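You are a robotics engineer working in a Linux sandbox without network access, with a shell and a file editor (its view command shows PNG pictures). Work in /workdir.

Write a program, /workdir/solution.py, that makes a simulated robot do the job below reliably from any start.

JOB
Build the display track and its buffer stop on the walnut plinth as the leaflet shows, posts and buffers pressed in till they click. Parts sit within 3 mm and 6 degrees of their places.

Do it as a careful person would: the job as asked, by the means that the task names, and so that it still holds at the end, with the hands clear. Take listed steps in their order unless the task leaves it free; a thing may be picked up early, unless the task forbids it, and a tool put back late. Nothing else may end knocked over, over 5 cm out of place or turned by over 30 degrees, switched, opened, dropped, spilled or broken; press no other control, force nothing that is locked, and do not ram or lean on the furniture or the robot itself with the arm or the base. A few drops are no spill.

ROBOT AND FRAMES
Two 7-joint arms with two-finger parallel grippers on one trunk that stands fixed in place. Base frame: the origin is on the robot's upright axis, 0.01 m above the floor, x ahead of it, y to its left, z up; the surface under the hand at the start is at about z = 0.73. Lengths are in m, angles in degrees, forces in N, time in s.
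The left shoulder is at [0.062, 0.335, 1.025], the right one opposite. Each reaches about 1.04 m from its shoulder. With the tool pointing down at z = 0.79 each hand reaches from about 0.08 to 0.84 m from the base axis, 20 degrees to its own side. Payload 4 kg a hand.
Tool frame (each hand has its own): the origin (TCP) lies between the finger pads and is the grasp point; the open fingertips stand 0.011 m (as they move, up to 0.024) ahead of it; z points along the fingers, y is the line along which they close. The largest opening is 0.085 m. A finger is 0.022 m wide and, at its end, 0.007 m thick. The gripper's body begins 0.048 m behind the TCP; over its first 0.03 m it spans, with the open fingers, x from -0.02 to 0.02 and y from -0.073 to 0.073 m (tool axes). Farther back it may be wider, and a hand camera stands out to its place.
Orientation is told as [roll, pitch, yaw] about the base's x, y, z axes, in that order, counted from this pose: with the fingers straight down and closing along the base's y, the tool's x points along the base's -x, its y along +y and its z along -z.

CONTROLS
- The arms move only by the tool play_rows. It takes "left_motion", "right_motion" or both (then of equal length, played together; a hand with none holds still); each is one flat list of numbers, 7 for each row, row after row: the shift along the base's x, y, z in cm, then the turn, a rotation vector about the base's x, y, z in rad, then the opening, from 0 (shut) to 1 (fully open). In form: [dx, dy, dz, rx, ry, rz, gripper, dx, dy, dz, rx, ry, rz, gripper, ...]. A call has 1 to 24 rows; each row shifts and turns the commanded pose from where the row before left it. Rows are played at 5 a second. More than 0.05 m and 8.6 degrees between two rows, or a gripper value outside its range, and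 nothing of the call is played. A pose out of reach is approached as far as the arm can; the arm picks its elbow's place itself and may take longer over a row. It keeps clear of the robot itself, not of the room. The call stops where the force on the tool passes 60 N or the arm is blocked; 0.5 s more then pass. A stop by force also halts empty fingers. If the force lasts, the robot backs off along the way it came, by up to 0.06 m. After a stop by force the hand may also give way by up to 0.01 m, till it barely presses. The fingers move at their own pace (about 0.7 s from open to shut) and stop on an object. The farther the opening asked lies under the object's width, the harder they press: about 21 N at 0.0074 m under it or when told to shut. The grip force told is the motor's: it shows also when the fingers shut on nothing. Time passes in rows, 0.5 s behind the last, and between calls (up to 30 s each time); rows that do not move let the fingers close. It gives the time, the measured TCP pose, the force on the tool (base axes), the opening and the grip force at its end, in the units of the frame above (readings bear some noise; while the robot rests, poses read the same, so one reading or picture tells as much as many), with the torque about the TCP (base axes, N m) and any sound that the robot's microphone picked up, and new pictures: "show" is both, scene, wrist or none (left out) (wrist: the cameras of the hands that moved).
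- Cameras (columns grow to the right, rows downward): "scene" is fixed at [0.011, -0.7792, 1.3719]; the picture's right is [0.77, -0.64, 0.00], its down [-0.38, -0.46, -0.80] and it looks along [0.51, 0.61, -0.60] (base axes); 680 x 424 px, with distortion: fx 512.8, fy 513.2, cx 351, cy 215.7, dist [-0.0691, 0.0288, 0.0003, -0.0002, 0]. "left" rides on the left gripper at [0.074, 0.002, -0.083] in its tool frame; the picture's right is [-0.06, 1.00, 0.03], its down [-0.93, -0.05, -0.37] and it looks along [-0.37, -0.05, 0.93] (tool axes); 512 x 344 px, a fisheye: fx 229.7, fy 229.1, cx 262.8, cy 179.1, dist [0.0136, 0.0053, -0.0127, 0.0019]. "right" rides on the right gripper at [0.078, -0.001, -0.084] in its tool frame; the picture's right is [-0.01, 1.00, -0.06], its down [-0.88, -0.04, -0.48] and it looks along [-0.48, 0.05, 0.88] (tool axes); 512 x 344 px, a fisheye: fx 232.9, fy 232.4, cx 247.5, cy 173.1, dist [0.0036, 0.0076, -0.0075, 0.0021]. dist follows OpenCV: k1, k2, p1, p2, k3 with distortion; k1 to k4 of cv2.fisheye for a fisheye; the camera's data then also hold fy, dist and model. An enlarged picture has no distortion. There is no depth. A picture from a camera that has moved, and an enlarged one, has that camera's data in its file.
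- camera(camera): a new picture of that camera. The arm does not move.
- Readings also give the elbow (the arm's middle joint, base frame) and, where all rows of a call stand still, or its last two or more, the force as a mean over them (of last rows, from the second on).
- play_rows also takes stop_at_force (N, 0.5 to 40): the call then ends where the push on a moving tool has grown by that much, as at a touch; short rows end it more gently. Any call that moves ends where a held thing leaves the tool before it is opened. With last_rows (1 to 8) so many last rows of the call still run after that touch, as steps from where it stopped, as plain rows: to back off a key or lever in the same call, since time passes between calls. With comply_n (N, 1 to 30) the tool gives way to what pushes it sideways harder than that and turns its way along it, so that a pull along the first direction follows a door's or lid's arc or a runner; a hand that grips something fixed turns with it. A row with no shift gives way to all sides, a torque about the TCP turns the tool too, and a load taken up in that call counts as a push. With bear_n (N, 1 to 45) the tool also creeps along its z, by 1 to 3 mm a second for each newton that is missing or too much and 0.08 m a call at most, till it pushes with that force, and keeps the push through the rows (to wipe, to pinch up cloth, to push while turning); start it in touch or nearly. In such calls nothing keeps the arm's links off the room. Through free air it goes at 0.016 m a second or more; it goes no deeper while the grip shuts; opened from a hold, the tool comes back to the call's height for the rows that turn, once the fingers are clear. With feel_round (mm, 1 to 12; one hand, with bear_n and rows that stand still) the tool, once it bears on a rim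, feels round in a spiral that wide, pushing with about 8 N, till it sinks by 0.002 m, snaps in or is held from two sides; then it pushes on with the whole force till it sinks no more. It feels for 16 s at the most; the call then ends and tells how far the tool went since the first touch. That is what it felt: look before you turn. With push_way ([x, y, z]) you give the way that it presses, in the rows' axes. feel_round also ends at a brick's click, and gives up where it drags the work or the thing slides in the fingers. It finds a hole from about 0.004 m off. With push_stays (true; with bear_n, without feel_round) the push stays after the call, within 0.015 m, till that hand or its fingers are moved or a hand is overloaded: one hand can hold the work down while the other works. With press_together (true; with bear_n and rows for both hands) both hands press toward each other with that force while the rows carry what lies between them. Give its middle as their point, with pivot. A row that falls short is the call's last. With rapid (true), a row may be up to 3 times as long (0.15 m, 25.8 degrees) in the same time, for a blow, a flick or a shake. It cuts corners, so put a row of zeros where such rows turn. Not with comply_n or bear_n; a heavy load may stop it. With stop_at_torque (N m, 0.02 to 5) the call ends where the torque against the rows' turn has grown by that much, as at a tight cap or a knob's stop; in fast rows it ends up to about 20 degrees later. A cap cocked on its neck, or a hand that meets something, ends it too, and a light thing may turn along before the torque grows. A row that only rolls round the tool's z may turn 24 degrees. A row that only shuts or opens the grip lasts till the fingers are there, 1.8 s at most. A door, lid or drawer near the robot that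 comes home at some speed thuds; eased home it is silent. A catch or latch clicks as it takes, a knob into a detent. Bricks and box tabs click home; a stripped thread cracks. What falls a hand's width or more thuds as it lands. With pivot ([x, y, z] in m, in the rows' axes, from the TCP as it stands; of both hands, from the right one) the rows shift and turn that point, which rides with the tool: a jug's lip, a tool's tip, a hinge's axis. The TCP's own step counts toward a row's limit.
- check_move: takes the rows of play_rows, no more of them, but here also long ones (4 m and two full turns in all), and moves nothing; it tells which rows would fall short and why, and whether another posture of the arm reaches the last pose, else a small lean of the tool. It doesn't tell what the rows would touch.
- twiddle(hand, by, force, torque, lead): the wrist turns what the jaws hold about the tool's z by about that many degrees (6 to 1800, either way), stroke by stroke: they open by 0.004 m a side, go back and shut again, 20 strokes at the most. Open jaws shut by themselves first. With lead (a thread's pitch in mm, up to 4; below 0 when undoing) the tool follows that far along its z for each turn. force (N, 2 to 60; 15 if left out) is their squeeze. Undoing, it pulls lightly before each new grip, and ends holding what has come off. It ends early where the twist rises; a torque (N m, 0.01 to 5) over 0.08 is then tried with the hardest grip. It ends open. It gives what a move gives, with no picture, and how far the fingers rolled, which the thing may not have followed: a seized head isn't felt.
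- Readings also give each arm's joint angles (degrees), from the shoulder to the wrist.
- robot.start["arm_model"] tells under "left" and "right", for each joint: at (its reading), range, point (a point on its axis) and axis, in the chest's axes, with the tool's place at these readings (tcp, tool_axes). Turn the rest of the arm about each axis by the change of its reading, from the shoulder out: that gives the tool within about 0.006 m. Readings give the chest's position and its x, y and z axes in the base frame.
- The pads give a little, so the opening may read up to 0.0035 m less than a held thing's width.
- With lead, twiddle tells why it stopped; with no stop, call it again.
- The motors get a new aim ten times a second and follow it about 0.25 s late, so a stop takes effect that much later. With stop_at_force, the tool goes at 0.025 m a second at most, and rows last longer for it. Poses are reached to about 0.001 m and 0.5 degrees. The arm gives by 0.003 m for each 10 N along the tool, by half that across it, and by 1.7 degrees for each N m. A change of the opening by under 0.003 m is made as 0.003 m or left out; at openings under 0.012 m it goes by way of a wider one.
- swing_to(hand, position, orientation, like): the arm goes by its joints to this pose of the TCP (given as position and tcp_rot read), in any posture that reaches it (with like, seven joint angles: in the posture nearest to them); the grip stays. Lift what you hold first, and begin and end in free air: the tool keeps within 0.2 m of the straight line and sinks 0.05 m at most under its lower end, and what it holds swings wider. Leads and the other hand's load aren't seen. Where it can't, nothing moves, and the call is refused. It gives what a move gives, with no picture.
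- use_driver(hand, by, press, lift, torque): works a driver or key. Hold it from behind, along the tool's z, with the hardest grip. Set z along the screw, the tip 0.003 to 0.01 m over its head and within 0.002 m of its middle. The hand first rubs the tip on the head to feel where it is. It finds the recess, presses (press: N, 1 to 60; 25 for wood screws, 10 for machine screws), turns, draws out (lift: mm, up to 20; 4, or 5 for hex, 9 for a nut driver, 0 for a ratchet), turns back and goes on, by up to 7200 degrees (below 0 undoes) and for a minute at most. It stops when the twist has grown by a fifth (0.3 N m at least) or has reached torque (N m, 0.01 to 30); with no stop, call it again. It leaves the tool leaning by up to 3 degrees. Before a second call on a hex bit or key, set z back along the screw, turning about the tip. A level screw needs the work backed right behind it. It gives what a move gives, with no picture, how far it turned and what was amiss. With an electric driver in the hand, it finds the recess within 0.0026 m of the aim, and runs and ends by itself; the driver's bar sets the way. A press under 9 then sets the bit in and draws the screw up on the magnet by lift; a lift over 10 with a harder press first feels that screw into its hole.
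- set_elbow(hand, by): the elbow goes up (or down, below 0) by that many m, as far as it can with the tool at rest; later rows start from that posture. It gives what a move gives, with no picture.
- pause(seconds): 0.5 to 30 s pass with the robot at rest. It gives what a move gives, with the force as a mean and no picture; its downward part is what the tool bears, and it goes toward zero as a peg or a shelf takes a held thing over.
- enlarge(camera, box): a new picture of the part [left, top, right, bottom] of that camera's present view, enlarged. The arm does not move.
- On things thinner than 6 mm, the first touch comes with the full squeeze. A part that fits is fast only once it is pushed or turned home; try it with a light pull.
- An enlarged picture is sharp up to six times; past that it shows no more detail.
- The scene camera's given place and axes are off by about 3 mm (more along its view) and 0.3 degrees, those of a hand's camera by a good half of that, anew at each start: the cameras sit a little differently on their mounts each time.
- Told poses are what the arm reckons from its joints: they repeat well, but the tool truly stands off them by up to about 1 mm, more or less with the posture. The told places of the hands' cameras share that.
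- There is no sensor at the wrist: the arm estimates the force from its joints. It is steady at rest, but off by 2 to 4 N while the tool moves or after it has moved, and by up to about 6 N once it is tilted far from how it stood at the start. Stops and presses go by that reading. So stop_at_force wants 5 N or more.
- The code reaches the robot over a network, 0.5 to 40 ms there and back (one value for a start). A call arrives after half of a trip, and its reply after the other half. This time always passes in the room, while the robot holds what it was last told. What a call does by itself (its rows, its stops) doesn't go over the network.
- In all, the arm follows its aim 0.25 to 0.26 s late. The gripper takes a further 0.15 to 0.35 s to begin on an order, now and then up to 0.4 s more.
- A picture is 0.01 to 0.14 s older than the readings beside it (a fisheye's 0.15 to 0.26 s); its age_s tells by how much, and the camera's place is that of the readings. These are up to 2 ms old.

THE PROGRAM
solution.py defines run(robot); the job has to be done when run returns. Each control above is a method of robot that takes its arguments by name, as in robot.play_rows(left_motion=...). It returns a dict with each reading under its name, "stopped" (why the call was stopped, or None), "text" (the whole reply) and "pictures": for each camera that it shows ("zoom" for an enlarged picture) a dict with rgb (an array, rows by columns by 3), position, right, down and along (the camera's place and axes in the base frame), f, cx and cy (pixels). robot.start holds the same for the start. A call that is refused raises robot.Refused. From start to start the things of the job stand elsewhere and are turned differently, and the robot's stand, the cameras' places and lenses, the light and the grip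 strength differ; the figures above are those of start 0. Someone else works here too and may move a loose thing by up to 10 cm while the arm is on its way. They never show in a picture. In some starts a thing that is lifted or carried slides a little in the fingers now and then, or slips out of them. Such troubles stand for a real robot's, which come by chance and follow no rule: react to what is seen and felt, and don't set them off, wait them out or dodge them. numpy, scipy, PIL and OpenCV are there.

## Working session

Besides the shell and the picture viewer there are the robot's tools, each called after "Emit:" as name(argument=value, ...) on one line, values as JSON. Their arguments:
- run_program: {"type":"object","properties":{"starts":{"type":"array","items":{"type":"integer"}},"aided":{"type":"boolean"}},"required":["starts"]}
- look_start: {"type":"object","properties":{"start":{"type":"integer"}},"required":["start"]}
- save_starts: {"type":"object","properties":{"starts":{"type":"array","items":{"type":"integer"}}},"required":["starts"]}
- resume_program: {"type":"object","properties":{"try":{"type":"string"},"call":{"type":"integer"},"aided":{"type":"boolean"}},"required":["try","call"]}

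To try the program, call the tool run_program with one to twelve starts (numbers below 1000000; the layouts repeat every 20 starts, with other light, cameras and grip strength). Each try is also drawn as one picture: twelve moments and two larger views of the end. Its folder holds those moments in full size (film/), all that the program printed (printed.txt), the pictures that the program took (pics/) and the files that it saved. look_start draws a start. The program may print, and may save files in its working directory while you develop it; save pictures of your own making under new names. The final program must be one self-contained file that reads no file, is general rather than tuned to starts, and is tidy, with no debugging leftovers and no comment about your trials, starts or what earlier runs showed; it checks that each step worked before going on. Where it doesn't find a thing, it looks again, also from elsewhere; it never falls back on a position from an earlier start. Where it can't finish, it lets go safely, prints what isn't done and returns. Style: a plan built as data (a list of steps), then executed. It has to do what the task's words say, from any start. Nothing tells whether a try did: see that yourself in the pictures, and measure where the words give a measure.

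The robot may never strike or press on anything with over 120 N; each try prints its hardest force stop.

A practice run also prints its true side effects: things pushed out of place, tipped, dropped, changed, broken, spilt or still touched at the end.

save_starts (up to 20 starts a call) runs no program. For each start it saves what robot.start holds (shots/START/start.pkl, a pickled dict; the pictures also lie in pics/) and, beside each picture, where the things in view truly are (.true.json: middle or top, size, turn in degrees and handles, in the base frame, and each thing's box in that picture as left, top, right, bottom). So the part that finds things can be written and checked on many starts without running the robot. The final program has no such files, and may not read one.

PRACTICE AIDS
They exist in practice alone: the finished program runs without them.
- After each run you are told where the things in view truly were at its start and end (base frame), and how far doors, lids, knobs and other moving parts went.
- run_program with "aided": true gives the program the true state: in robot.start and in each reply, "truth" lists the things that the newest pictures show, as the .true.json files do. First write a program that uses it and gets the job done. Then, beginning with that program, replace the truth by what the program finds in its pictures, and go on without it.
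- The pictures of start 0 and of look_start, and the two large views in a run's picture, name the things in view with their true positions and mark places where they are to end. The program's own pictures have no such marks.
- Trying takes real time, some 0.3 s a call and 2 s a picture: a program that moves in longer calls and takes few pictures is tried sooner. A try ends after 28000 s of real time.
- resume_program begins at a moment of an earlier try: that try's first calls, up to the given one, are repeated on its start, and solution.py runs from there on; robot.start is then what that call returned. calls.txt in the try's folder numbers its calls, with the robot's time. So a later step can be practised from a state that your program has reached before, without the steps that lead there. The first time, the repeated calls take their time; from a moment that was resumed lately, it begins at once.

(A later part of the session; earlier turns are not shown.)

```bash
cd /workdir && cat src/70_builder.py
```

```text
# --------------------------------------------------------------------------
# Handling parts
# --------------------------------------------------------------------------

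class Handler(Scout):
    """Picks parts up, passes them from hand to hand and sets them down."""

    def approach(self, hold, tool):
        """Brings the hold's arm to its stand-off from the tool pose, with the other one out of the way; gives the arm."""
        self.park(self.other(hold.arm))
        hold.arm.set_jaws(hold.opening)
        self.travel(hold.arm, backed(tool))
        return hold.arm

    def reach(self, arm, tool):
        """Goes gently from the stand-off to the pose; tells whether the way was free."""
        arm.move(backed(tool, 30 * MM), rest=1)
        if not arm.nudge(tool, stop_at_force=8, rest=0):
            arm.nudge(tool, stride=3 * MM, stop_at_force=8, rest=0)
        return apart(arm.pose, tool)[0] < 3 * MM

    def close_on(self, arm, tool, width, doubt=3.5 * MM, jaws=0):
        """Reaches to the pose and closes the jaws that far round something of that width."""
        opening = arm.jaws
        if self.reach(arm, tool):
            arm.set_jaws(jaws)
            if abs(arm.width - width) < doubt:
                return
        arm.snags.append(tool)
        self.let_go(arm, opening)
        raise Setback("the fingers did not get hold of the part")

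    def let_go(self, arm, opening):
        arm.load = arm.dropped = None
        arm.set_jaws(opening)
        arm.move(backed(arm.aim), stride=12 * MM)

    def shut(self, arm):
        """Shuts the empty jaws; farther back, if a part still stands between them."""
        opening = arm.jaws
        arm.set_jaws(0)
        if arm.width > 3 * MM:
            self.let_go(arm, opening)
            arm.set_jaws(0)

    def pick(self, part, hold):
        """Lifts the part; tells whether it did, or only found it shifted."""
        arm = self.approach(hold, hold.tool(part.pose))
        view = arm.look(around(part.corners, 8 * MM))
        doubts = [spread(np.array([2, 2, 1]), 1.5), spread(np.array([5, 5, 1.3]), 6)]
        seen = refit(part, [view], doubts, self.bench.things(but=part))
        if seen is None:
            self.bench.lose(part)
            return False
        seen = right_way_round(seen, view, self.bench.things(but=part))
        shift, degrees = apart(part.pose, seen.pose)
        part.pose = seen.pose
        if shift > 4 * MM or degrees > 6:
            return False
        try:
            self.close_on(arm, hold.tool(part.pose), hold.grasp.width)
        except Setback:
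            self.bench.lose(part)
            raise
        self.bench.loose.remove(part)
        arm.load = part.at(inverse(arm.pose) @ part.pose @ hold.spin)
        arm.move(shifted(arm.aim, 12 * MM * Z), shifted(arm.aim, STAND_OFF * Z), stride=10 * MM, rest=0)
        return True

    def see_load(self, arm, views=()):
        """Measures how the load sits between the pads."""
        views = views or [arm.look(around(arm.carried(arm.pose)[0].corners, 8 * MM))]
        pose, doubt = arm.pose, spread if KINDS[arm.load.kind].round else sliding
        part = refit(arm.carried(pose)[0], views, [doubt(1, 2), doubt(4, 5), doubt(6, 15)],
                     self.bench.things(), pose[:3, [2, 0, 1]])
        if part is None:
            arm.play([np.zeros(6)])
            raise Setback(f"the {arm.load.kind} sits askew in the fingers")
        arm.load = part.at(inverse(pose) @ part.pose)

    def hand_over(self, transfer):
        giver, taker, grasp = transfer.pick.arm, transfer.put.arm, transfer.put.grasp
        taker.set_jaws(grasp.width + 16 * MM)
        self.travel(giver, transfer.meeting @ inverse(giver.load.pose))
        self.travel(taker, backed(transfer.meeting @ grasp.tool))
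        self.see_load(giver)
        part = giver.carried(giver.pose)[0]
        part = refit(part, [taker.look(part.corners)], [spread(1.5, 1.5)], giver.body(giver.pose, giver.width)) or part
        self.close_on(taker, part.pose @ grasp.tool, grasp.width)
        taker.load = part.at(inverse(taker.pose) @ part.pose)
        self.let_go(giver, giver.width + 12 * MM)
        self.park(giver)

    def set_down(self, arm, pose):
        """Lowers the load to about that pose, until it touches the table, and lets go."""
        tool = pose @ inverse(arm.load.pose)
        self.travel(arm, shifted(tool, STAND_OFF * Z))
        arm.nudge(shifted(tool, -10 * MM * Z), stride=3 * MM, stop_at_force=6, rest=0)
        self.bench.lose(arm.carried(arm.pose)[0])
        self.let_go(arm, arm.width + 14 * MM)

    def unload(self, arm):
        """Sets the load down at a free spot, whichever way up it is held."""
        part, room, options = arm.carried(arm.pose)[0], self.bench.room(), []
        for (rank, spot), yaw in itertools.product(enumerate(self.bench.free_spots(part)), range(-150, 181, 30)):
            shift = spot - np.r_[part.middle[:2], part.corners[:, 2].min()]
            tool = shifted(turned(arm.pose, Z, yaw, part.middle), shift)
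            if room.gap(arm, shifted(tool, 8 * MM * Z), arm.width + 14 * MM, arm.load) > 2 * MM:
                options.append((20 * rank + 0.1 * abs(yaw) + strain(arm, [tool, backed(tool)]), tool @ arm.load.pose))
        self.park(self.other(arm))
        self.set_down(arm, *cheapest(options, f"there is no room for the {part.kind}"))

    def poke(self, point):
        """Touches a point from above with the shut fingertips of one of the arms; gives that arm."""
        arm, tool = plan_poke(self.arms, self.bench.room(), point)
        self.park(self.other(arm))
        self.shut(arm)
        self.travel(arm, shifted(tool, 25 * MM * Z))
        arm.nudge(shifted(tool, 15 * MM * Z), rest=1)
        arm.move(shifted(arm.aim, -30 * MM * Z), stride=2 * MM, stop_at_force=6, rest=0)
        if abs(step_between(tool, arm.pose)[2]) > 5 * MM:
            arm.move(shifted(arm.aim, STAND_OFF * Z))
            raise Setback("the fingertips did not meet the part")
        return arm

    def pin(self, part):
        """Slides a flat part along with the fingertips on its top, as far as the hand has room."""
        skin, shift = apply(part.pose, part.shape.skin(2 * MM)), drags(self.bench, part)[0]
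        aside = np.linalg.norm((skin - part.middle - 4 * MM * unit(shift))[:, :2], axis=1)
        arm = self.poke(skin[np.argmax(skin[:, 2] - 0.5 * aside)])
        start, room = shifted(arm.aim, -1.5 * MM * Z), self.bench.room(but=part)
        way = glide(start, shifted(start, shift), stride=4 * MM)
        arm.move(start, *itertools.takewhile(lambda pose: room.gap(arm, pose, 0) > -2 * MM, way), stop_at_force=18)
        arm.move(shifted(arm.aim, STAND_OFF * Z))

    def scoop(self, part):
        """Slides a round part along between the jaws. They shut on it only if neither finger stands behind it."""
        hold, tool, shift = plan_scoop(self.bench, self.arms, part)
        arm = self.approach(hold, tool)
        if abs(unit(shift) @ tool[:3, 1]) > 0.8:
            span = min(hold.opening, 2 * np.abs(apply(inverse(tool), part.corners)[:, 1]).max() + 6 * MM)
            self.close_on(arm, tool, span, jaws=span)
        else:
            self.close_on(arm, tool, 0.7 * hold.grasp.width, 0.5 * hold.grasp.width)
        arm.move(shifted(arm.aim, shift + MM * Z), stride=6 * MM, stop_at_force=12)
        self.let_go(arm, hold.opening)

    def drag(self, part):
        """Slides a part that cannot be taken properly into the open."""
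        try:
            (self.scoop if KINDS[part.kind].round else self.pin)(part)
        finally:
            self.bench.lose(part)

    def fetch(self, kind, seat, helpers):
        """Gets a part into a hand, held so that it can go into the seat; gives that hold."""
        bench = self.bench
        for _ in range(6):
            parts = self.find_parts(kind)
            strays = [part for part in parts if bench.plinth.distance(part.corners - 15 * MM * Z).min() < 0]
            parts = strays[:1] or parts
            transfer = plan_transfer(bench, self.arms, parts, seat, helpers)
            plan_note(transfer, parts, seat)
            if transfer is None:
                self.drag(parts[0])
            elif self.pick(transfer.part, transfer.pick):
                if transfer.meeting is not None:
                    self.hand_over(transfer)
                if transfer.stopover is None:
                    return transfer.put
                self.see_load(transfer.put.arm)
                self.set_down(transfer.put.arm, transfer.stopover @ transfer.put.spin)
        raise Setback(f"no {kind} could be taken the right way")

    def free_hands(self):
        """Brings both hands up and empties them."""
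        for arm in self.arms:
            with suppress(Setback):
                arm.play([np.zeros(6)])
            if arm.dropped:
                self.bench.lose(arm.dropped)
                arm.dropped = None
                arm.set_jaws(arm.width + 12 * MM)
            if self.room_for(arm).gap(arm, arm.pose, arm.width, arm.load) < 15 * MM:
                arm.move(shifted(arm.aim, STAND_OFF * Z), stride=10 * MM)
        for arm in self.arms:
            if arm.load:
                self.unload(arm)


# --------------------------------------------------------------------------
# Building
# --------------------------------------------------------------------------

TRIES = 9
TOLERANCE = 2.3 * MM
SWINGS = np.array([1.5, 1.8, 2.1, 2.1, 2.3, 2.3]) * MM
WIGGLES = (0, 1.3 * MM, 2.4 * MM)
FEELS = np.array(2 * [(0, 0.4), (0, 1.3), (0, -0.5), (1, 0.4), (-1, 0.4), (0, 2.2), (0, -1.4)]) * MM
DRIVES = [(12, 1.1, np.inf), (21, 1.3, 3.6), (26, 1.3, 0)]
CHAMFER = 1.3 * MM
FIRM = 40
PRESSES = [(18, -np.inf), (FIRM, CHAMFER)]


class Insertion:
    """An arm's load on its way into a step's seat. Lengths count along that way, short of the seat."""

    def __init__(self, bench, step, hold):
        self.bench, self.step, self.arm, self.spin = bench, step, hold.arm, hold.spin
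        self.depth = step.depth * MM * bench.scale

    @property
    def way(self):
        return self.bench.way(self.step)

    @property
    def sideways(self):
        return self.bench.plinth.pose[:3, 1]

    @property
    def short(self):
        return step_between(self.arm.pose, self.tool(0))[:3] @ self.way

    @property
    def sunk(self):
        return self.depth - self.short

    def tool(self, short):
        return shifted(self.bench.seat(self.step) @ self.spin @ inverse(self.arm.load.pose), -short * self.way)

    def line_up(self, offset=0):
        for short in self.depth + np.array([4, 2]) * MM:
            self.arm.nudge(shifted(self.tool(short), offset), self.bench.seated(self.step, short).place, rest=1)
            note("lined", short * 1000, step_between(self.tool(0) @ self.arm.load.pose, self.arm.pose @ self.arm.load.pose) * 1000)

    def go_to(self, short, stride, **options):
        self.arm.move(shifted(self.arm.aim, (self.short - short) * self.way), stride=stride, rest=0, **options)
        note("missing", self.short * 1000)

    def wiggle(self, radius, lean):
        """Leans that far along the way and spirals across it, so that the load finds its seat.

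        A part that is half in already is only moved from side to side.
        """
        way, sideways, roundness = self.way, self.sideways, self.short > self.depth / 2
        base, centre = shifted(self.arm.aim, lean * way), self.arm.carried(self.arm.pose)[0].place
        poses = []
        for share in np.linspace(0, 1, 23):
            offset = np.cos(17 * share) * sideways + roundness * np.sin(17 * share) * np.cross(way, sideways)
            twist = 0.4 * roundness * radius / MM * np.sin(10 * share)
            poses.append(shifted(turned(base, way, twist, centre), radius * np.sqrt(share) * offset))
        if radius:
            self.arm.move(*poses, base, rest=0)


class Builder(Handler):
    """Does the leaflet's steps."""

    def clicked(self):
        return any(arm.clicks for arm in self.arms)

    def is_fast(self, step):
        """Whether the step's part has just clicked home or holds others, so that it is not to be taken out again."""
        return step.clicks and self.clicked() or any(later.into is step and later.name in self.bench.built for later in PLAN)

    def watch(self, arm, step):
        """Measures the work round the step's seat; gives the picture, which shows the arm's load too."""
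        bench, other = self.bench, self.other(arm)
        seated = bench.seated(step)
        corners = np.vstack([thing.corners for thing in (seated, *arm.carried(arm.pose))])
        view = arm.look(np.vstack([around(corners, 12 * MM), around(seated.place, (42 if step.into else 65) * MM)]))
        screens = bench.loose + other.body(other.pose, other.width) + (arm.carried(arm.pose) or [seated, bench.part(step.name)])
        stop = {each.name: bench.part(each.name) for each in BUFFER_STOP if each.name in bench.built}
        work = (refit(bench.work(but=[step.name]), [view], [sliding(2, 0.7), sliding(6, 2)], screens)
                or refit(bench.work(but=[step.name, *stop]), [view], [sliding(2, 0.7)], [*screens, *stop.values()]))
        if work:
            bench.plinth.pose = work.pose
        host = step.into and refit(bench.part(step.into.name), [view], [spread(0.7, 0.7), sliding(3, 2)],
                                   screens + bench.parts(but=step.into.name))
        if host:
            bench.mount(step.into.name, host)
        elif not work:
            raise Setback("the plinth is no longer where it was")
        return view

    def take_aim(self, arm, step, from_aside=False):
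        """Measures the seat and the load; with the other hand's camera too, where one view is not enough."""
        views = [self.watch(arm, step)]
        if from_aside:
            with suppress(Setback):
                views.append(self.look_from_aside(arm))
        self.see_load(arm, views)

    def lower(self, insertion):
        """Lowers the load into its seat; tells whether it went in. One that clicks is pressed firmly once it has entered."""
        arm, step = insertion.arm, insertion.step
        insertion.line_up()
        for radius in WIGGLES:
            insertion.wiggle(radius, 2 * MM)
            insertion.go_to(-4 * MM, 2 * MM, stop_at_force=7)
            for force, least in PRESSES:
                if step.clicks and not self.clicked() and insertion.sunk > least:
                    bear(arm, -Z, force, arm.pose[:3, 3], insertion.short)
            if step.clicks and not self.clicked():
                self.take_aim(arm, step, from_aside=True)
            if self.clicked() or insertion.short < (1.5 + step.leeway) * MM:
                return True
        return False

    def helpers(self, step):
        """The arm that has to hold against the step's push, if any does, with its tool pose."""
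        if not step.brace:
            return {}
        bench, way = self.bench, self.bench.way(step)
        arm = max(self.arms, key=lambda arm: arm.side * way[1])
        return {arm: plan_brace(arm, bench.room(), bench.back(step), way)}

    @contextmanager
    def braced(self, arm, point, way):
        """Keeps the arm's shut fingertips at a point, to take a push along that way."""
        self.shut(arm)
        tool = plan_brace(arm, self.room_for(arm), point, way)
        self.travel(arm, shifted(backed(tool, 20 * MM), 8 * MM * way))
        arm.move(shifted(tool, 8 * MM * way), stride=10 * MM)
        arm.nudge(shifted(tool, 0.5 * MM * way), stride=2 * MM, stop_at_force=8, rest=0)
        try:
            yield
        finally:
            aside = shifted(arm.aim, 15 * MM * way)
            arm.move(aside, backed(aside), stride=8 * MM, rest=0)

    def push_in(self, insertion):
        """Feels for the hole with a buffer's peg and drives it in against the other hand; tells whether it went in."""
        arm, step, level = insertion.arm, insertion.step, insertion.tool(0)[2, 3]
        with self.braced(self.other(arm), self.bench.back(step), insertion.way):
            for (aside, up), enough in zip(FEELS, np.linspace(CHAMFER / 3, 0, len(FEELS))):
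                insertion.line_up(aside * insertion.sideways + (level + up - insertion.tool(0)[2, 3]) * Z)
                insertion.go_to(insertion.depth - 3.5 * MM, MM)
                self.take_aim(arm, step)
                note("peg in", insertion.sunk * 1000)
                if insertion.sunk > enough and self.drive(insertion):
                    return True
                insertion.go_to(insertion.depth + 8 * MM, 4 * MM)
        return False

    def drive(self, insertion):
        """Pushes ever harder, until the load clicks home or is deep enough to be let go; tells whether it is in its hole."""
        arm, step, grip = insertion.arm, insertion.step, insertion.arm.load.place
        for force, least, enough in DRIVES:
            bear(arm, insertion.way, force, self.bench.seated(step).place, insertion.short + MM, self.other(arm))
            if self.clicked():
                break
            self.take_aim(arm, step)
            note("peg in", insertion.sunk * 1000, "slid", np.linalg.norm(arm.load.place - grip) * 1000)
            if insertion.sunk < least * MM:
                return False
            if insertion.sunk > enough * MM or np.linalg.norm(arm.load.place - grip) > 3 * MM:
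                break
        return True

    def insert(self, step, hold):
        """Brings the load into its seat and lets go. One that slips on its way in may well be in."""
        arm, insertion = hold.arm, Insertion(self.bench, step, hold)
        enter = self.push_in if step.brace else self.lower
        self.travel(arm, shifted(insertion.tool(insertion.depth + 7 * MM), 18 * MM * Z))
        self.take_aim(arm, step)
        arm.clicks = self.other(arm).clicks = 0
        for retry in range(3):
            arm.move(insertion.tool(insertion.depth + 7 * MM), stride=10 * MM)
            self.take_aim(arm, step, from_aside=retry > 0 or step.clicks)
            try:
                entered = enter(insertion)
            except Setback as setback:
                note("caught", setback)
                entered = self.clicked() or not arm.load or insertion.sunk > CHAMFER
            if entered:
                self.bench.mount(step.name, self.bench.seated(step))
                return self.let_go(arm, hold.opening)
            insertion.go_to(insertion.depth + 3 * MM, 5 * MM)
        raise Setback(f"the {step.kind} does not go into its seat")

    def press(self, post, spot=POST_TOP, force=FIRM, slant=0.0):
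        """Presses a post home with the shut fingertips on that spot, straight down or slanting away from the track."""
        arm = self.poke(self.bench.on_post(post, spot))
        bear(arm, unit(slant * self.bench.seat(post)[:3, 0] - Z), force, arm.pose[:3, 3], post.depth * MM)
        arm.move(shifted(arm.aim, 30 * MM * Z))

    def squeeze(self, buffer):
        """Presses a buffer home between both hands' fingertips, on its head and on the back of the beam.

        Half in, it droops and would jam, so its head is first raised under a light push.
        """
        bench, way, (helper,) = self.bench, self.bench.way(buffer), self.helpers(buffer)
        arm, head = self.other(helper), apply(bench.part(buffer.name).pose, BUFFER_TOP * bench.scale)
        droop = np.clip(bench.seat(buffer)[2, 3] - head[2], MM, 2.5 * MM)
        head[2] = bench.seat(buffer)[2, 3] - droop
        self.park(arm)
        with self.braced(helper, bench.back(buffer), way), self.braced(arm, head, -way):
            level = arm.pose[2, 3] + droop
            helper.move(shifted(helper.aim, -4 * MM * way), rest=0)
            arm.move(shifted(arm.aim, 4 * MM * way), stride=2 * MM, rest=0)
            for _ in range(2):
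                arm.move(shifted(arm.aim, 0.5 * MM * way + (level - arm.pose[2, 3]) * Z), rest=1)
            bear(arm, way, FIRM + 2, head, helper=helper)

    def rock(self, post, swing):
        """Rocks a post that far within its play, so that the beam's notches drop over it; leaves it upright."""
        bench, hold = self.bench, plan_pinch(self.bench, self.arms, post, POST_BY_ITS_BACK)
        arm = self.approach(hold, hold.tool(bench.seat(post)))
        self.watch(arm, post)
        tool = shifted(hold.tool(bench.seat(post)), -MM * Z)
        if self.reach(arm, tool):
            sway = (5 * MM + swing) * arm.aim[:3, 1]
            if swing:
                arm.move(*(shifted(arm.aim, side * sway) for side in (1, 1, -1, -1, 1, 1, -1, -1, 0)), stride=3 * MM)
            arm.set_jaws(0)
        self.let_go(arm, hold.opening)

    def slide(self, rail, shift):
        hold = plan_pinch(self.bench, self.arms, rail, RAIL_BY_ITS_HEAD)
        tool = hold.tool(self.bench.seat(rail))
        arm = self.approach(hold, tool)
        self.close_on(arm, tool, hold.grasp.width)
        goal = shifted(arm.pose, shift)
        for _ in range(2):
            arm.nudge(goal)
        self.let_go(arm, hold.opening)

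    def check(self, step):
        """Looks at the step's part, from more sides if in doubt.

        Gives how far it stands short of its seat, and how far its worst corner is out. A part
        that is not in its seat counts as loose again.
        """
        bench, views, clicked = self.bench, [], step.clicks and self.clicked()
        arm = min(self.arms, key=lambda arm: apart(arm.pose, bench.seat(step))[0] + 0.2 * arm.pose[2, 2])
        near = apart(arm.pose, bench.seat(step))[0] < 0.16 and arm.pose[2, 2] < -0.75 and not step.slides
        for line in [None] * bool(near) + list(SIGHT_LINES[[0, 4]]):
            try:
                if line is not None:
                    arm = self.go_look(bench.seat(step)[:3, 3], 0.85 * line)
                views.append(self.watch(arm, step))
            except Setback:
                continue
            others = [bench.plinth, *bench.loose, *bench.parts(but=step.name)]
            part, score = best_fit(fit(bench.seated(step, short * MM), views, spread(doubt, doubt), others)
                                   for short in (range(0, 9, 2) if step.leeway and not clicked else [0])
                                   for doubt in ((1, 3) if views[1:] or step.slides or step.leeway else (1,)))
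            gaps = bench.seated(step).corners - part.corners
            gaps -= np.outer(np.minimum(gaps @ bench.way(step), 0), bench.way(step))
            free = bench.seat(step)[:3, 0] if step.slides else bench.way(step) * (step.leeway > 0)
            short = np.mean(gaps @ free)
            off = np.linalg.norm(gaps - short * free, axis=1).max()
            note("seen", step.name, ps(inverse(bench.seat(step)) @ part.pose), f"short {short * 1000:.1f} off {off * 1000:.1f}")
            if score > FAIR_FIT and off < TOLERANCE + step.leeway * MM:
                if clicked:
                    return 0, np.abs(gaps @ bench.plinth.pose[:3, 1]).max()
                bench.mount(step.name, part if step.brace or step is BEAM else part.at(shifted(bench.seat(step), -short * free)))
                return short, np.linalg.norm(gaps, axis=1).max()
        if self.is_fast(step):
            return 0, 0
        if not views:
            raise Setback("the plinth is no longer where it was")
        bench.unmount(step.name, part, score > FAIR_FIT)
        raise Setback(f"the {step.kind} is not in its seat")

    def check_facing(self):
        """Looks at the beam from behind; if its holes show there, it counts as loose again."""
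        bench = self.bench
        beam, others = bench.part(BEAM.name), bench.parts(but=BEAM.name)
        with suppress(Setback):
            view = self.go_look(beam.place, 0.18 * (bench.plinth.pose[:3, 0] + Z)).look(around(beam.corners, 8 * MM))
            beam = right_way_round(refit(beam, [view], [spread(2, 1)], others) or beam, view, others)
        if apart(beam.pose, bench.seat(BEAM))[1] > 90:
            bench.unmount(BEAM.name, beam)
            raise Setback("the beam faces the wrong way")

    def click_home(self, step):
        """Presses the step's part until it clicks."""
        for _ in range(2):
            if not self.clicked():
                self.check(step)
                (self.squeeze if step.brace else self.press)(step)
        short = 0 if self.clicked() else self.check(step)[0]
        if short > (step.depth - 1) * MM * self.bench.scale:
            self.bench.unmount(step.name, self.bench.part(step.name))
        if short > 0.8 * MM:
            raise Setback(f"the {step.kind} has not clicked home")
        self.bench.mount(step.name, self.bench.seated(step))

    def true_up(self, step):
        """Works the posts until the step's part, a post or the beam, stands square in its seat."""
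        bench, posts = self.bench, 3 * POSTS if step is BEAM else [step]
        short, out = self.check(step)
        for post, swing in zip(posts, SWINGS):
            if out > swing:
                with suppress(Setback):
                    if max(map(bench.stoop, posts)) > MM:
                        self.press(max(posts, key=bench.stoop), force=32, slant=0.35)
                    else:
                        self.rock(post, swing * (step is BEAM and short > MM))
                short, out = self.check(step)
        if out > TOLERANCE and not self.is_fast(step):
            bench.unmount(step.name, bench.part(step.name))
        if step.name not in bench.built or apart(bench.part(step.name).pose, bench.seat(step))[0] > 3 * MM:
            raise Setback(f"the {step.kind} does not settle")

    def centre(self, rail):
        """Slides a rail along its seat until its ends are where they belong."""
        for limit in (1, 1.3, 1.6, 2):
            short = self.check(rail)[0]
            if abs(short) < limit * MM:
                return
            self.slide(rail, short * self.bench.seat(rail)[:3, 0])
        raise Setback("the rail is not centred")

    def attempt(self, step):
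        if step.name not in self.bench.built:
            self.insert(step, self.fetch(step.kind, self.bench.seat(step), self.helpers(step)))
        if step.clicks:
            self.click_home(step)
        if step.strains:
            self.press(step.strains, BEAM_OVER_POST, 32)
        if step.slides:
            self.centre(step)
        elif step.leeway:
            self.true_up(step.into or step)
        else:
            self.check(step)
        if step is BEAM:
            self.check_facing()

    def complete(self, step):
        """Works at a step until it is seen to be done."""
        used = 0
        while used < TRIES:
            try:
                if used:
                    self.free_hands()
                    self.find_work()
                return self.attempt(step)
            except Setback as setback:
                print(f"{step.name}: {setback}")
                used += setback.tries
        raise Setback(f"{step.name} could not be fitted")

    def retire(self):
        """Lets go of everything safely and takes both hands away from the work."""
        if self.bench:
            with suppress(Setback):
                self.free_hands()
            for arm in self.arms:
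                with suppress(Setback):
                    self.park(arm)


def run(robot):
    builder, to_do = Builder(robot), list(PLAN)
    try:
        builder.survey()
        while to_do:
            builder.complete(to_do[0])
            del to_do[0]
    except Setback as setback:
        print(f"Stopped: {setback}. Not done: {', '.join(step.name for step in to_do)}.")
    builder.retire()
```

```bash
cd /workdir && sed -n 228,275p runs/077_start177/trace.txt | cut -c1-220; cat src/15_kit.py
```

```text
  #211 t316 l n4 d[0. 0. 0.]  -> [581.3  40.4 786.6] F[0.7 0.2 0.8] w22.1 g0.1 J7 101.8 | 
  #212 t317 l n6 d[ 0.17  0.16 45.  ]  -> [581.4  39.9 828.1] F[ 1.1 -0.2 -0.9] w22.1 g0.0 J7 104.1 | 
  fit41 work 0.80 moved [-0.04 -0.15  0.16] [ 0.13 -0.01  0.05]
  fit42 sleeper 0.82 moved [-0.38 -0.2  -0.05] [0.02 0.   0.11]
seen sleeper 6 [-0.41 -0.1  -0.05] [ 0.02 -0.    0.11] short 0.0 off 0.5
STEP rail 1 call 213 state 6 cpu 70 rss 353 missing {}
PLAN rail at [430.97  51.   754.55] up [ 0.   -0.05  1.  ] left lean 3 c12 -> left lean 0 c10  
  #214 t323 l n4 d[0. 0. 0.]  -> [581.4  40.1 828. ] F[ 1.1 -0.2 -1.1] w22.1 g0.1 J7 104.1 | 
  #216 t326 l n14 d[-153.99    9.95   -5.21]  -> [428.2  49.8 823.3] F[0.9 0.8 0.6] w22.1 g0.0 J7 -1.3 | 
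  fit43 rail 0.62 moved [ 0.92  0.24 -0.44] [ 0.11 -0.02  0.03]
  #218 t327 l n2 d[  1.68   0.35 -15.42]  -> [430.   50.  807.4] F[ 0.2 -0.7 -0.1] w22.1 g0.1 J7 -2.3 | 
  #219 t329 l n1 d[  0.66   0.87 -29.98] {'stop_at_force': 8} -> [429.9  51.2 777.6] F[ 0.2  0.2 -0.3] w22.1 g0.1 J7 -5.4 | 
  #220 t330 l n4 d[0. 0. 0.]  -> [430.   51.2 778.8] F[ 1.4  0.6 -0.2] w7.2 g71.5 J7 -5.2 | stopped in row 2 (left hand): the force on the tool passed its limit at 60 N (the readings are from after the stop); the command
  #221 t332 l n6 d[ 0.  0. 45.]  -> [430.2  51.3 824.7] F[-0.1  0.4 -1.1] w7.2 g71.4 J7 -1.0 | 
  #223 t334 l n8 d[159.37  95.69   5.17]  -> [590.  146.8 829. ] F[1.  0.  0.8] w7.2 g71.8 J7 27.8 | 
  fit44 work 0.82 moved [-0.58 -0.21  0.39] [-0.15  0.01 -0.02]
  fit45 rail 0.77 moved [-0.54 -0.13 -0.01] [ 0.49  0.1  -0.08]
  #225 t336 l n4 d[ -0.05   0.37 -17.93]  -> [590.  146.8 811. ] F[0.3 0.5 0.3] w7.2 g71.4 J7 27.5 | 
  fit46 work 0.82 moved [0.32 0.17 0.25] [-0.13 -0.03 -0.02]
  fit47 rail 0.71 moved [-0.3  -0.07 -0.1 ] [ 0.04 -0.   -0.17]
  #227 t337 l n2 d[ 0.13  0.84 -2.07]  -> [590.2 147.6 809.1] F[1.3 0.1 0.9] w7.2 g71.1 J7 27.1 | 
lined 9.610800323074677 [ 0.08 -0.02  9.78 -2.24  0.82  4.96]
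  #228 t338 l n2 d[-0.07  0.03 -2.17]  -> [589.7 148.  806.6] F[ 0.9 -0.2  0.9] w7.2 g71.5 J7 27.4 | 
lined 7.610800323074677 [-0.39  0.39  7.28 -1.81 -0.86 -3.74]
  #229 t339 l n6 d[ -0.    -0.02 -11.28] {'stop_at_force': 7} -> [589.9 147.8 796.4] F[ 0.3 -0.4  3. ] w7.2 g71.6 J7 26.9 | 
missing -2.9217149013815034
  #230 t341 l n4 d[0. 0. 0.]  -> [589.9 147.7 795.9] F[1.3 0.2 0. ] w14.7 g0.0 J7 26.9 | 
  #231 t343 l n6 d[-0.12  0.67 44.99]  -> [589.9 148.5 840.3] F[1.3 0.5 0. ] w14.7 g0.0 J7 28.3 | 
  #233 t345 l n7 d[ 11.92  62.44 122.05]  -> [602.2 210.9 962.2] F[ 0.   0.5 -0.5] w14.7 g0.0 J7 56.1 | 
  #234 t348 l n6 d[0. 0. 0.]  -> [602.2 210.9 962.1] F[ 0.2  0.3 -0.4] w84.8 g0.2 J7 56.0 | 
  fit48 work 0.79 moved [-0.26  0.09  0.15] [ 0.07 -0.07 -0.02]
  fit49 rail 0.77 moved [ 0.3  -0.03 -0.17] [-0.16  0.57  0.01]
  fit50 rail 0.78 moved [ 0.22 -0.16 -0.87] [ 0.13  1.39 -0.03]
seen rail 1 [ 0.21  0.17 -0.87] [-1.32  0.46 -0.04] short -0.2 off 0.5
STEP rail 2 call 235 state 7 cpu 75 rss 353 missing {}
PLAN rail at [466.    59.52 756.33] up [ 0.   -0.05  1.  ] left lean 3 c12 -> left lean 0 c10  
  #236 t353 l n6 d[0. 0. 0.]  -> [602.2 210.9 962.1] F[ 0.2  0.3 -0.6] w22.1 g0.1 J7 56.0 | 
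  #238 t356 l n10 d[-139.76 -152.36 -137.53]  -> [461.1  58.6 824.8] F[1.5 0.2 0.1] w22.1 g0.0 J7 4.4 | 
  fit51 rail 0.62 moved [ 0.08  0.03 -0.38] [ 0.21 -0.03  0.01]
  fit52 rail 0.60 moved [ 0.31  0.07 -0.55] [ 1.71 -1.46  0.04]
  #240 t357 l n2 d[  0.83   0.04 -15.36]  -> [462.3  58.8 809.1] F[0.  0.5 0.4] w22.1 g0.1 J7 3.5 | 
  #241 t359 l n1 d[  2.55   0.32 -29.84] {'stop_at_force': 8} -> [465.4  59.5 779.5] F[ 1.3 -0.2  0.9] w22.1 g0.1 J7 0.9 | 
  #242 t360 l n4 d[0. 0. 0.]  -> [465.2  59.2 779.4] F[ 1.2 -0.5  0.4] w7.7 g71.6 J7 0.9 | 
  #243 t362 l n6 d[ 0.  0. 45.]  -> [464.9  59.6 824.7] F[ 0.6  0.1 -0.6] w7.7 g71.7 J7 4.5 | 
  #245 t364 l n5 d[59.76 70.86  3.82]  -> [524.3 130.1 828.8] F[ 0.6 -0.1 -0.1] w7.7 g71.2 J7 19.1 | 
  fit53 work 0.79 moved [ 0.39 -0.23  0.22] [ 0.02 -0.1  -0.02]
  fit54 rail 0.69 moved [ 0.69  0.17 -0.28] [0.8  0.23 0.04]
  #247 t365 l n4 d[ -0.41  -0.01 -17.69]  -> [523.8 130.2 811.1] F[0.8 0.6 0.2] w7.7 g71.2 J7 18.6 | 
# --------------------------------------------------------------------------
# The kit: how each kind of part can lie and be held, and the leaflet's steps
# --------------------------------------------------------------------------

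@dataclass(frozen=True, eq=False)
class Pinch:
    """A way to hold a part, in its own frame and in mm: the jaws close along an axis, on one of the spots.

    The fingertips reach past the spot by one of the bites, and the pads' middle lies beside it by one of the offsets.
    A round flank meets the pads only along a line; if its points are given, some of them have to lie well within the pads.
    """
    axis: np.ndarray
    width: float
    spots: list
    bites: tuple
    offsets: tuple = (0,)
    flank: list = ()


@dataclass(frozen=True, eq=False)
class Kind:
    """A kind of thing, that many mm long. It can rest with any of its ups on top.

    It is the same after each of its spins about its own z, and looks much the same from above after its turns.
    """
    shape: object
    length: float
    ups: list
    spins: tuple
    turns: tuple
    pinches: list = ()

    @property
    def round(self):
        return self.spins is ANY

    def doubt(self, rise, tilt):
        """How uncertain a first sighting is, along the thing, across it and upward."""
        swing = min(12, 500 / self.length)
        return spread(np.array([3 + self.length / 40, 3.5, rise]), np.array([tilt, min(tilt, swing), swing]))


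def along(xs, z):
    return [(x, 0, z) for x in xs]


def on_axis(zs):
    return [(0, 0, z) for z in zs]


POST_BY_ITS_BACK = Pinch(Y, 12, [(11.5, 0, 46)], (6, 2))
RAIL_BY_ITS_HEAD = Pinch(Y, 8, along((0, 22, 44), 0), (5, 1, -2, -5))
NONE, HALF, QUARTER, ANY = (tuple(range(0, 360, step)) for step in (360, 180, 90, 30))
KINDS = {
    "plinth": Kind(plinth_shape, 340, [Z], NONE, HALF),
    "holder": Kind(holder_shape, 130, [Z], NONE, QUARTER),
    "post": Kind(post_shape, 75, [Y, -Y, X], NONE, ANY,
                 [Pinch(Y, 12, [(-2, 0, 44), (-4, 0, 14)], (12, 6)),
                  Pinch(X, 48, [(0, 0, 6)], (3,))]),
    "beam": Kind(beam_shape, 132, [Y, -Y, Z, -Z], NONE, HALF,
                 [Pinch(Y, 14, along((0, -14, 14, -28, 28), 0), (8, 4, 0)),
                  Pinch(Z, 22, along((0, -22, 22, -36, 36), 0), (4.5, 2, -1))]),
    "sleeper": Kind(sleeper_shape, 112, [Z, Y, -Y, -Z], HALF, NONE,
                    [Pinch(Y, 16, along((0, 14, 28, 44), 0), (5, 1, -2, -4)),
                     Pinch(Z, 16, along((0, 16, 46), 0), (5, 2))]),
    "rest": Kind(rest_shape, 120, [Z], HALF, NONE),
    "rail": Kind(rail_shape, 264, [Z, Y, -Y], HALF, NONE,
                 [RAIL_BY_ITS_HEAD, Pinch(Z, 18, along((0, 30, 44), 0), (2,))]),
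    "lantern": Kind(lantern_shape, 37, [Z, X], ANY, ANY,
                    [Pinch(Y, 14, on_axis((12, 17, 6)), (9, 4.5, 2.5, 0, -4), flank=on_axis(range(20))),
                     Pinch(Z, 37, [(0, 0, 9.5)], (4.5, 2), (0, -6, 6))]),
    "buffer": Kind(buffer_shape, 26, [unit(X + 0.2 * Z), -Z], ANY, ANY,
                   [Pinch(Y, 20, [(0, 0, 14.5)], (6.5, 4.5, 2.5), (0, 5.5, 7)),
                    Pinch(Z, 26.5, [(0, 0, 4.25)], (6, 4, 2.5), (0, -6, 6)),
                    Pinch(Y, 15, [(0, 0, -1)], (6, 4))]),
}

# Where the kit's own stands keep parts, in mm.
SLOTS = {
    "post": ("holder", [frame((-28, y, 0)) for y in (-28, 28)]),
    "rail": ("rest", [frame((0, y, 3)) for y in (-19, 19)]),
}
STANDS = [stand for stand, _ in SLOTS.values()]

# Colours against the table's, as logarithms: brightness, red to green, green to blue; then their scatter.
TINTS = {
    "table": ((0, 0, 0), (0.2, 0.04, 0.05)),
    "trim": ((0.1, 0.22, 0.25), (0.3, 0.09, 0.11)),
    "plinth": ((-0.3, 0.29, 0.19), (0.35, 0.08, 0.08)),
    "holder": ((0.05, 0.2, 0.32), (0.3, 0.08, 0.09)),
    "rest": ((0.05, 0.2, 0.3), (0.3, 0.08, 0.09)),
    "sleeper": ((0.15, 0.2, 0.17), (0.3, 0.07, 0.06)),
    "rail": ((-0.5, 0.08, 0.04), (0.28, 0.05, 0.06)),
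    "post": ((0.1, 0.12, 0.2), (0.3, 0.06, 0.07)),
    "beam": ((-0.3, 0.7, 0.2), (0.3, 0.17, 0.16)),
    "buffer": ((-0.8, 0.07, 0.04), (0.35, 0.06, 0.07)),
    "lantern": ((-0.5, 0.5, 0.7), (0.45, 0.35, 0.3)),
}


@dataclass(frozen=True, eq=False)
class Step:
    """A part and its seat on the plinth (mm; x points to the buffer stop), entered along way by depth.

    Some parts may be let go with that much leeway, and worked home from there. Some click home,
    some sit in another part, and some are free to slide along their seat. Some are pushed in
    against the other hand, which braces at that point of the seat's frame; the post that this
    strains is then pressed down again.
    """
    name: str
    kind: str
    seat: np.ndarray
    way: np.ndarray
    depth: float
    leeway: float = 0
    clicks: bool = False
    into: "Step" = None
    slides: bool = False
    brace: tuple = ()
    strains: "Step" = None


RAIL_HEIGHT = 19 - POCKET_DEPTH
POSTS = [Step(f"post {n}", "post", frame((134, y, 0)), -Z, 9, 5, clicks=True) for n, y in enumerate((52, -52), 1)]
BEAM = Step("beam", "beam", frame((124, 0, 59)) @ turn(Z, 90), -Z, 18, 5)
PLAN = [
    *(Step(f"sleeper {n}", "sleeper", frame((x, 0, 8 - POCKET_DEPTH)) @ turn(Z, 90), -Z, POCKET_DEPTH)
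      for n, x in enumerate(POCKETS, 1)),
    *(Step(f"rail {n}", "rail", frame((-28, y, RAIL_HEIGHT)), -Z, 6, slides=True) for n, y in enumerate((36, -36), 1)),
    *POSTS,
    BEAM,
    *(Step(f"buffer {n}", "buffer", frame((117, y, 59)) @ turn(Y, -90), X, 9, 5,
           clicks=True, into=BEAM, brace=(0, -y / 10, -14), strains=POSTS[n - 1]) for n, y in enumerate(BUFFER_HOLES, 1)),
    Step("lantern", "lantern", frame((124, 0, 70)), -Z, 9, into=BEAM),
]
BUFFER_STOP = PLAN[PLAN.index(POSTS[0]):]
```

```bash
cd /workdir && grep -l "passed its limit" runs/0[5-7]*/trace.txt; grep -h -B1 "passed its limit" runs/0[67]*/trace.txt | cut -c1-200 | head -40
```

```text
runs/057_start129/trace.txt
runs/058_start133/trace.txt
runs/077_start177/trace.txt
  #219 t329 l n1 d[  0.66   0.87 -29.98] {'stop_at_force': 8} -> [429.9  51.2 777.6] F[ 0.2  0.2 -0.3] w22.1 g0.1 J7 -5.4 | 
  #220 t330 l n4 d[0. 0. 0.]  -> [430.   51.2 778.8] F[ 1.4  0.6 -0.2] w7.2 g71.5 J7 -5.2 | stopped in row 2 (left hand): the force on the tool passed its limit at 60 N (the readings are from after th
```

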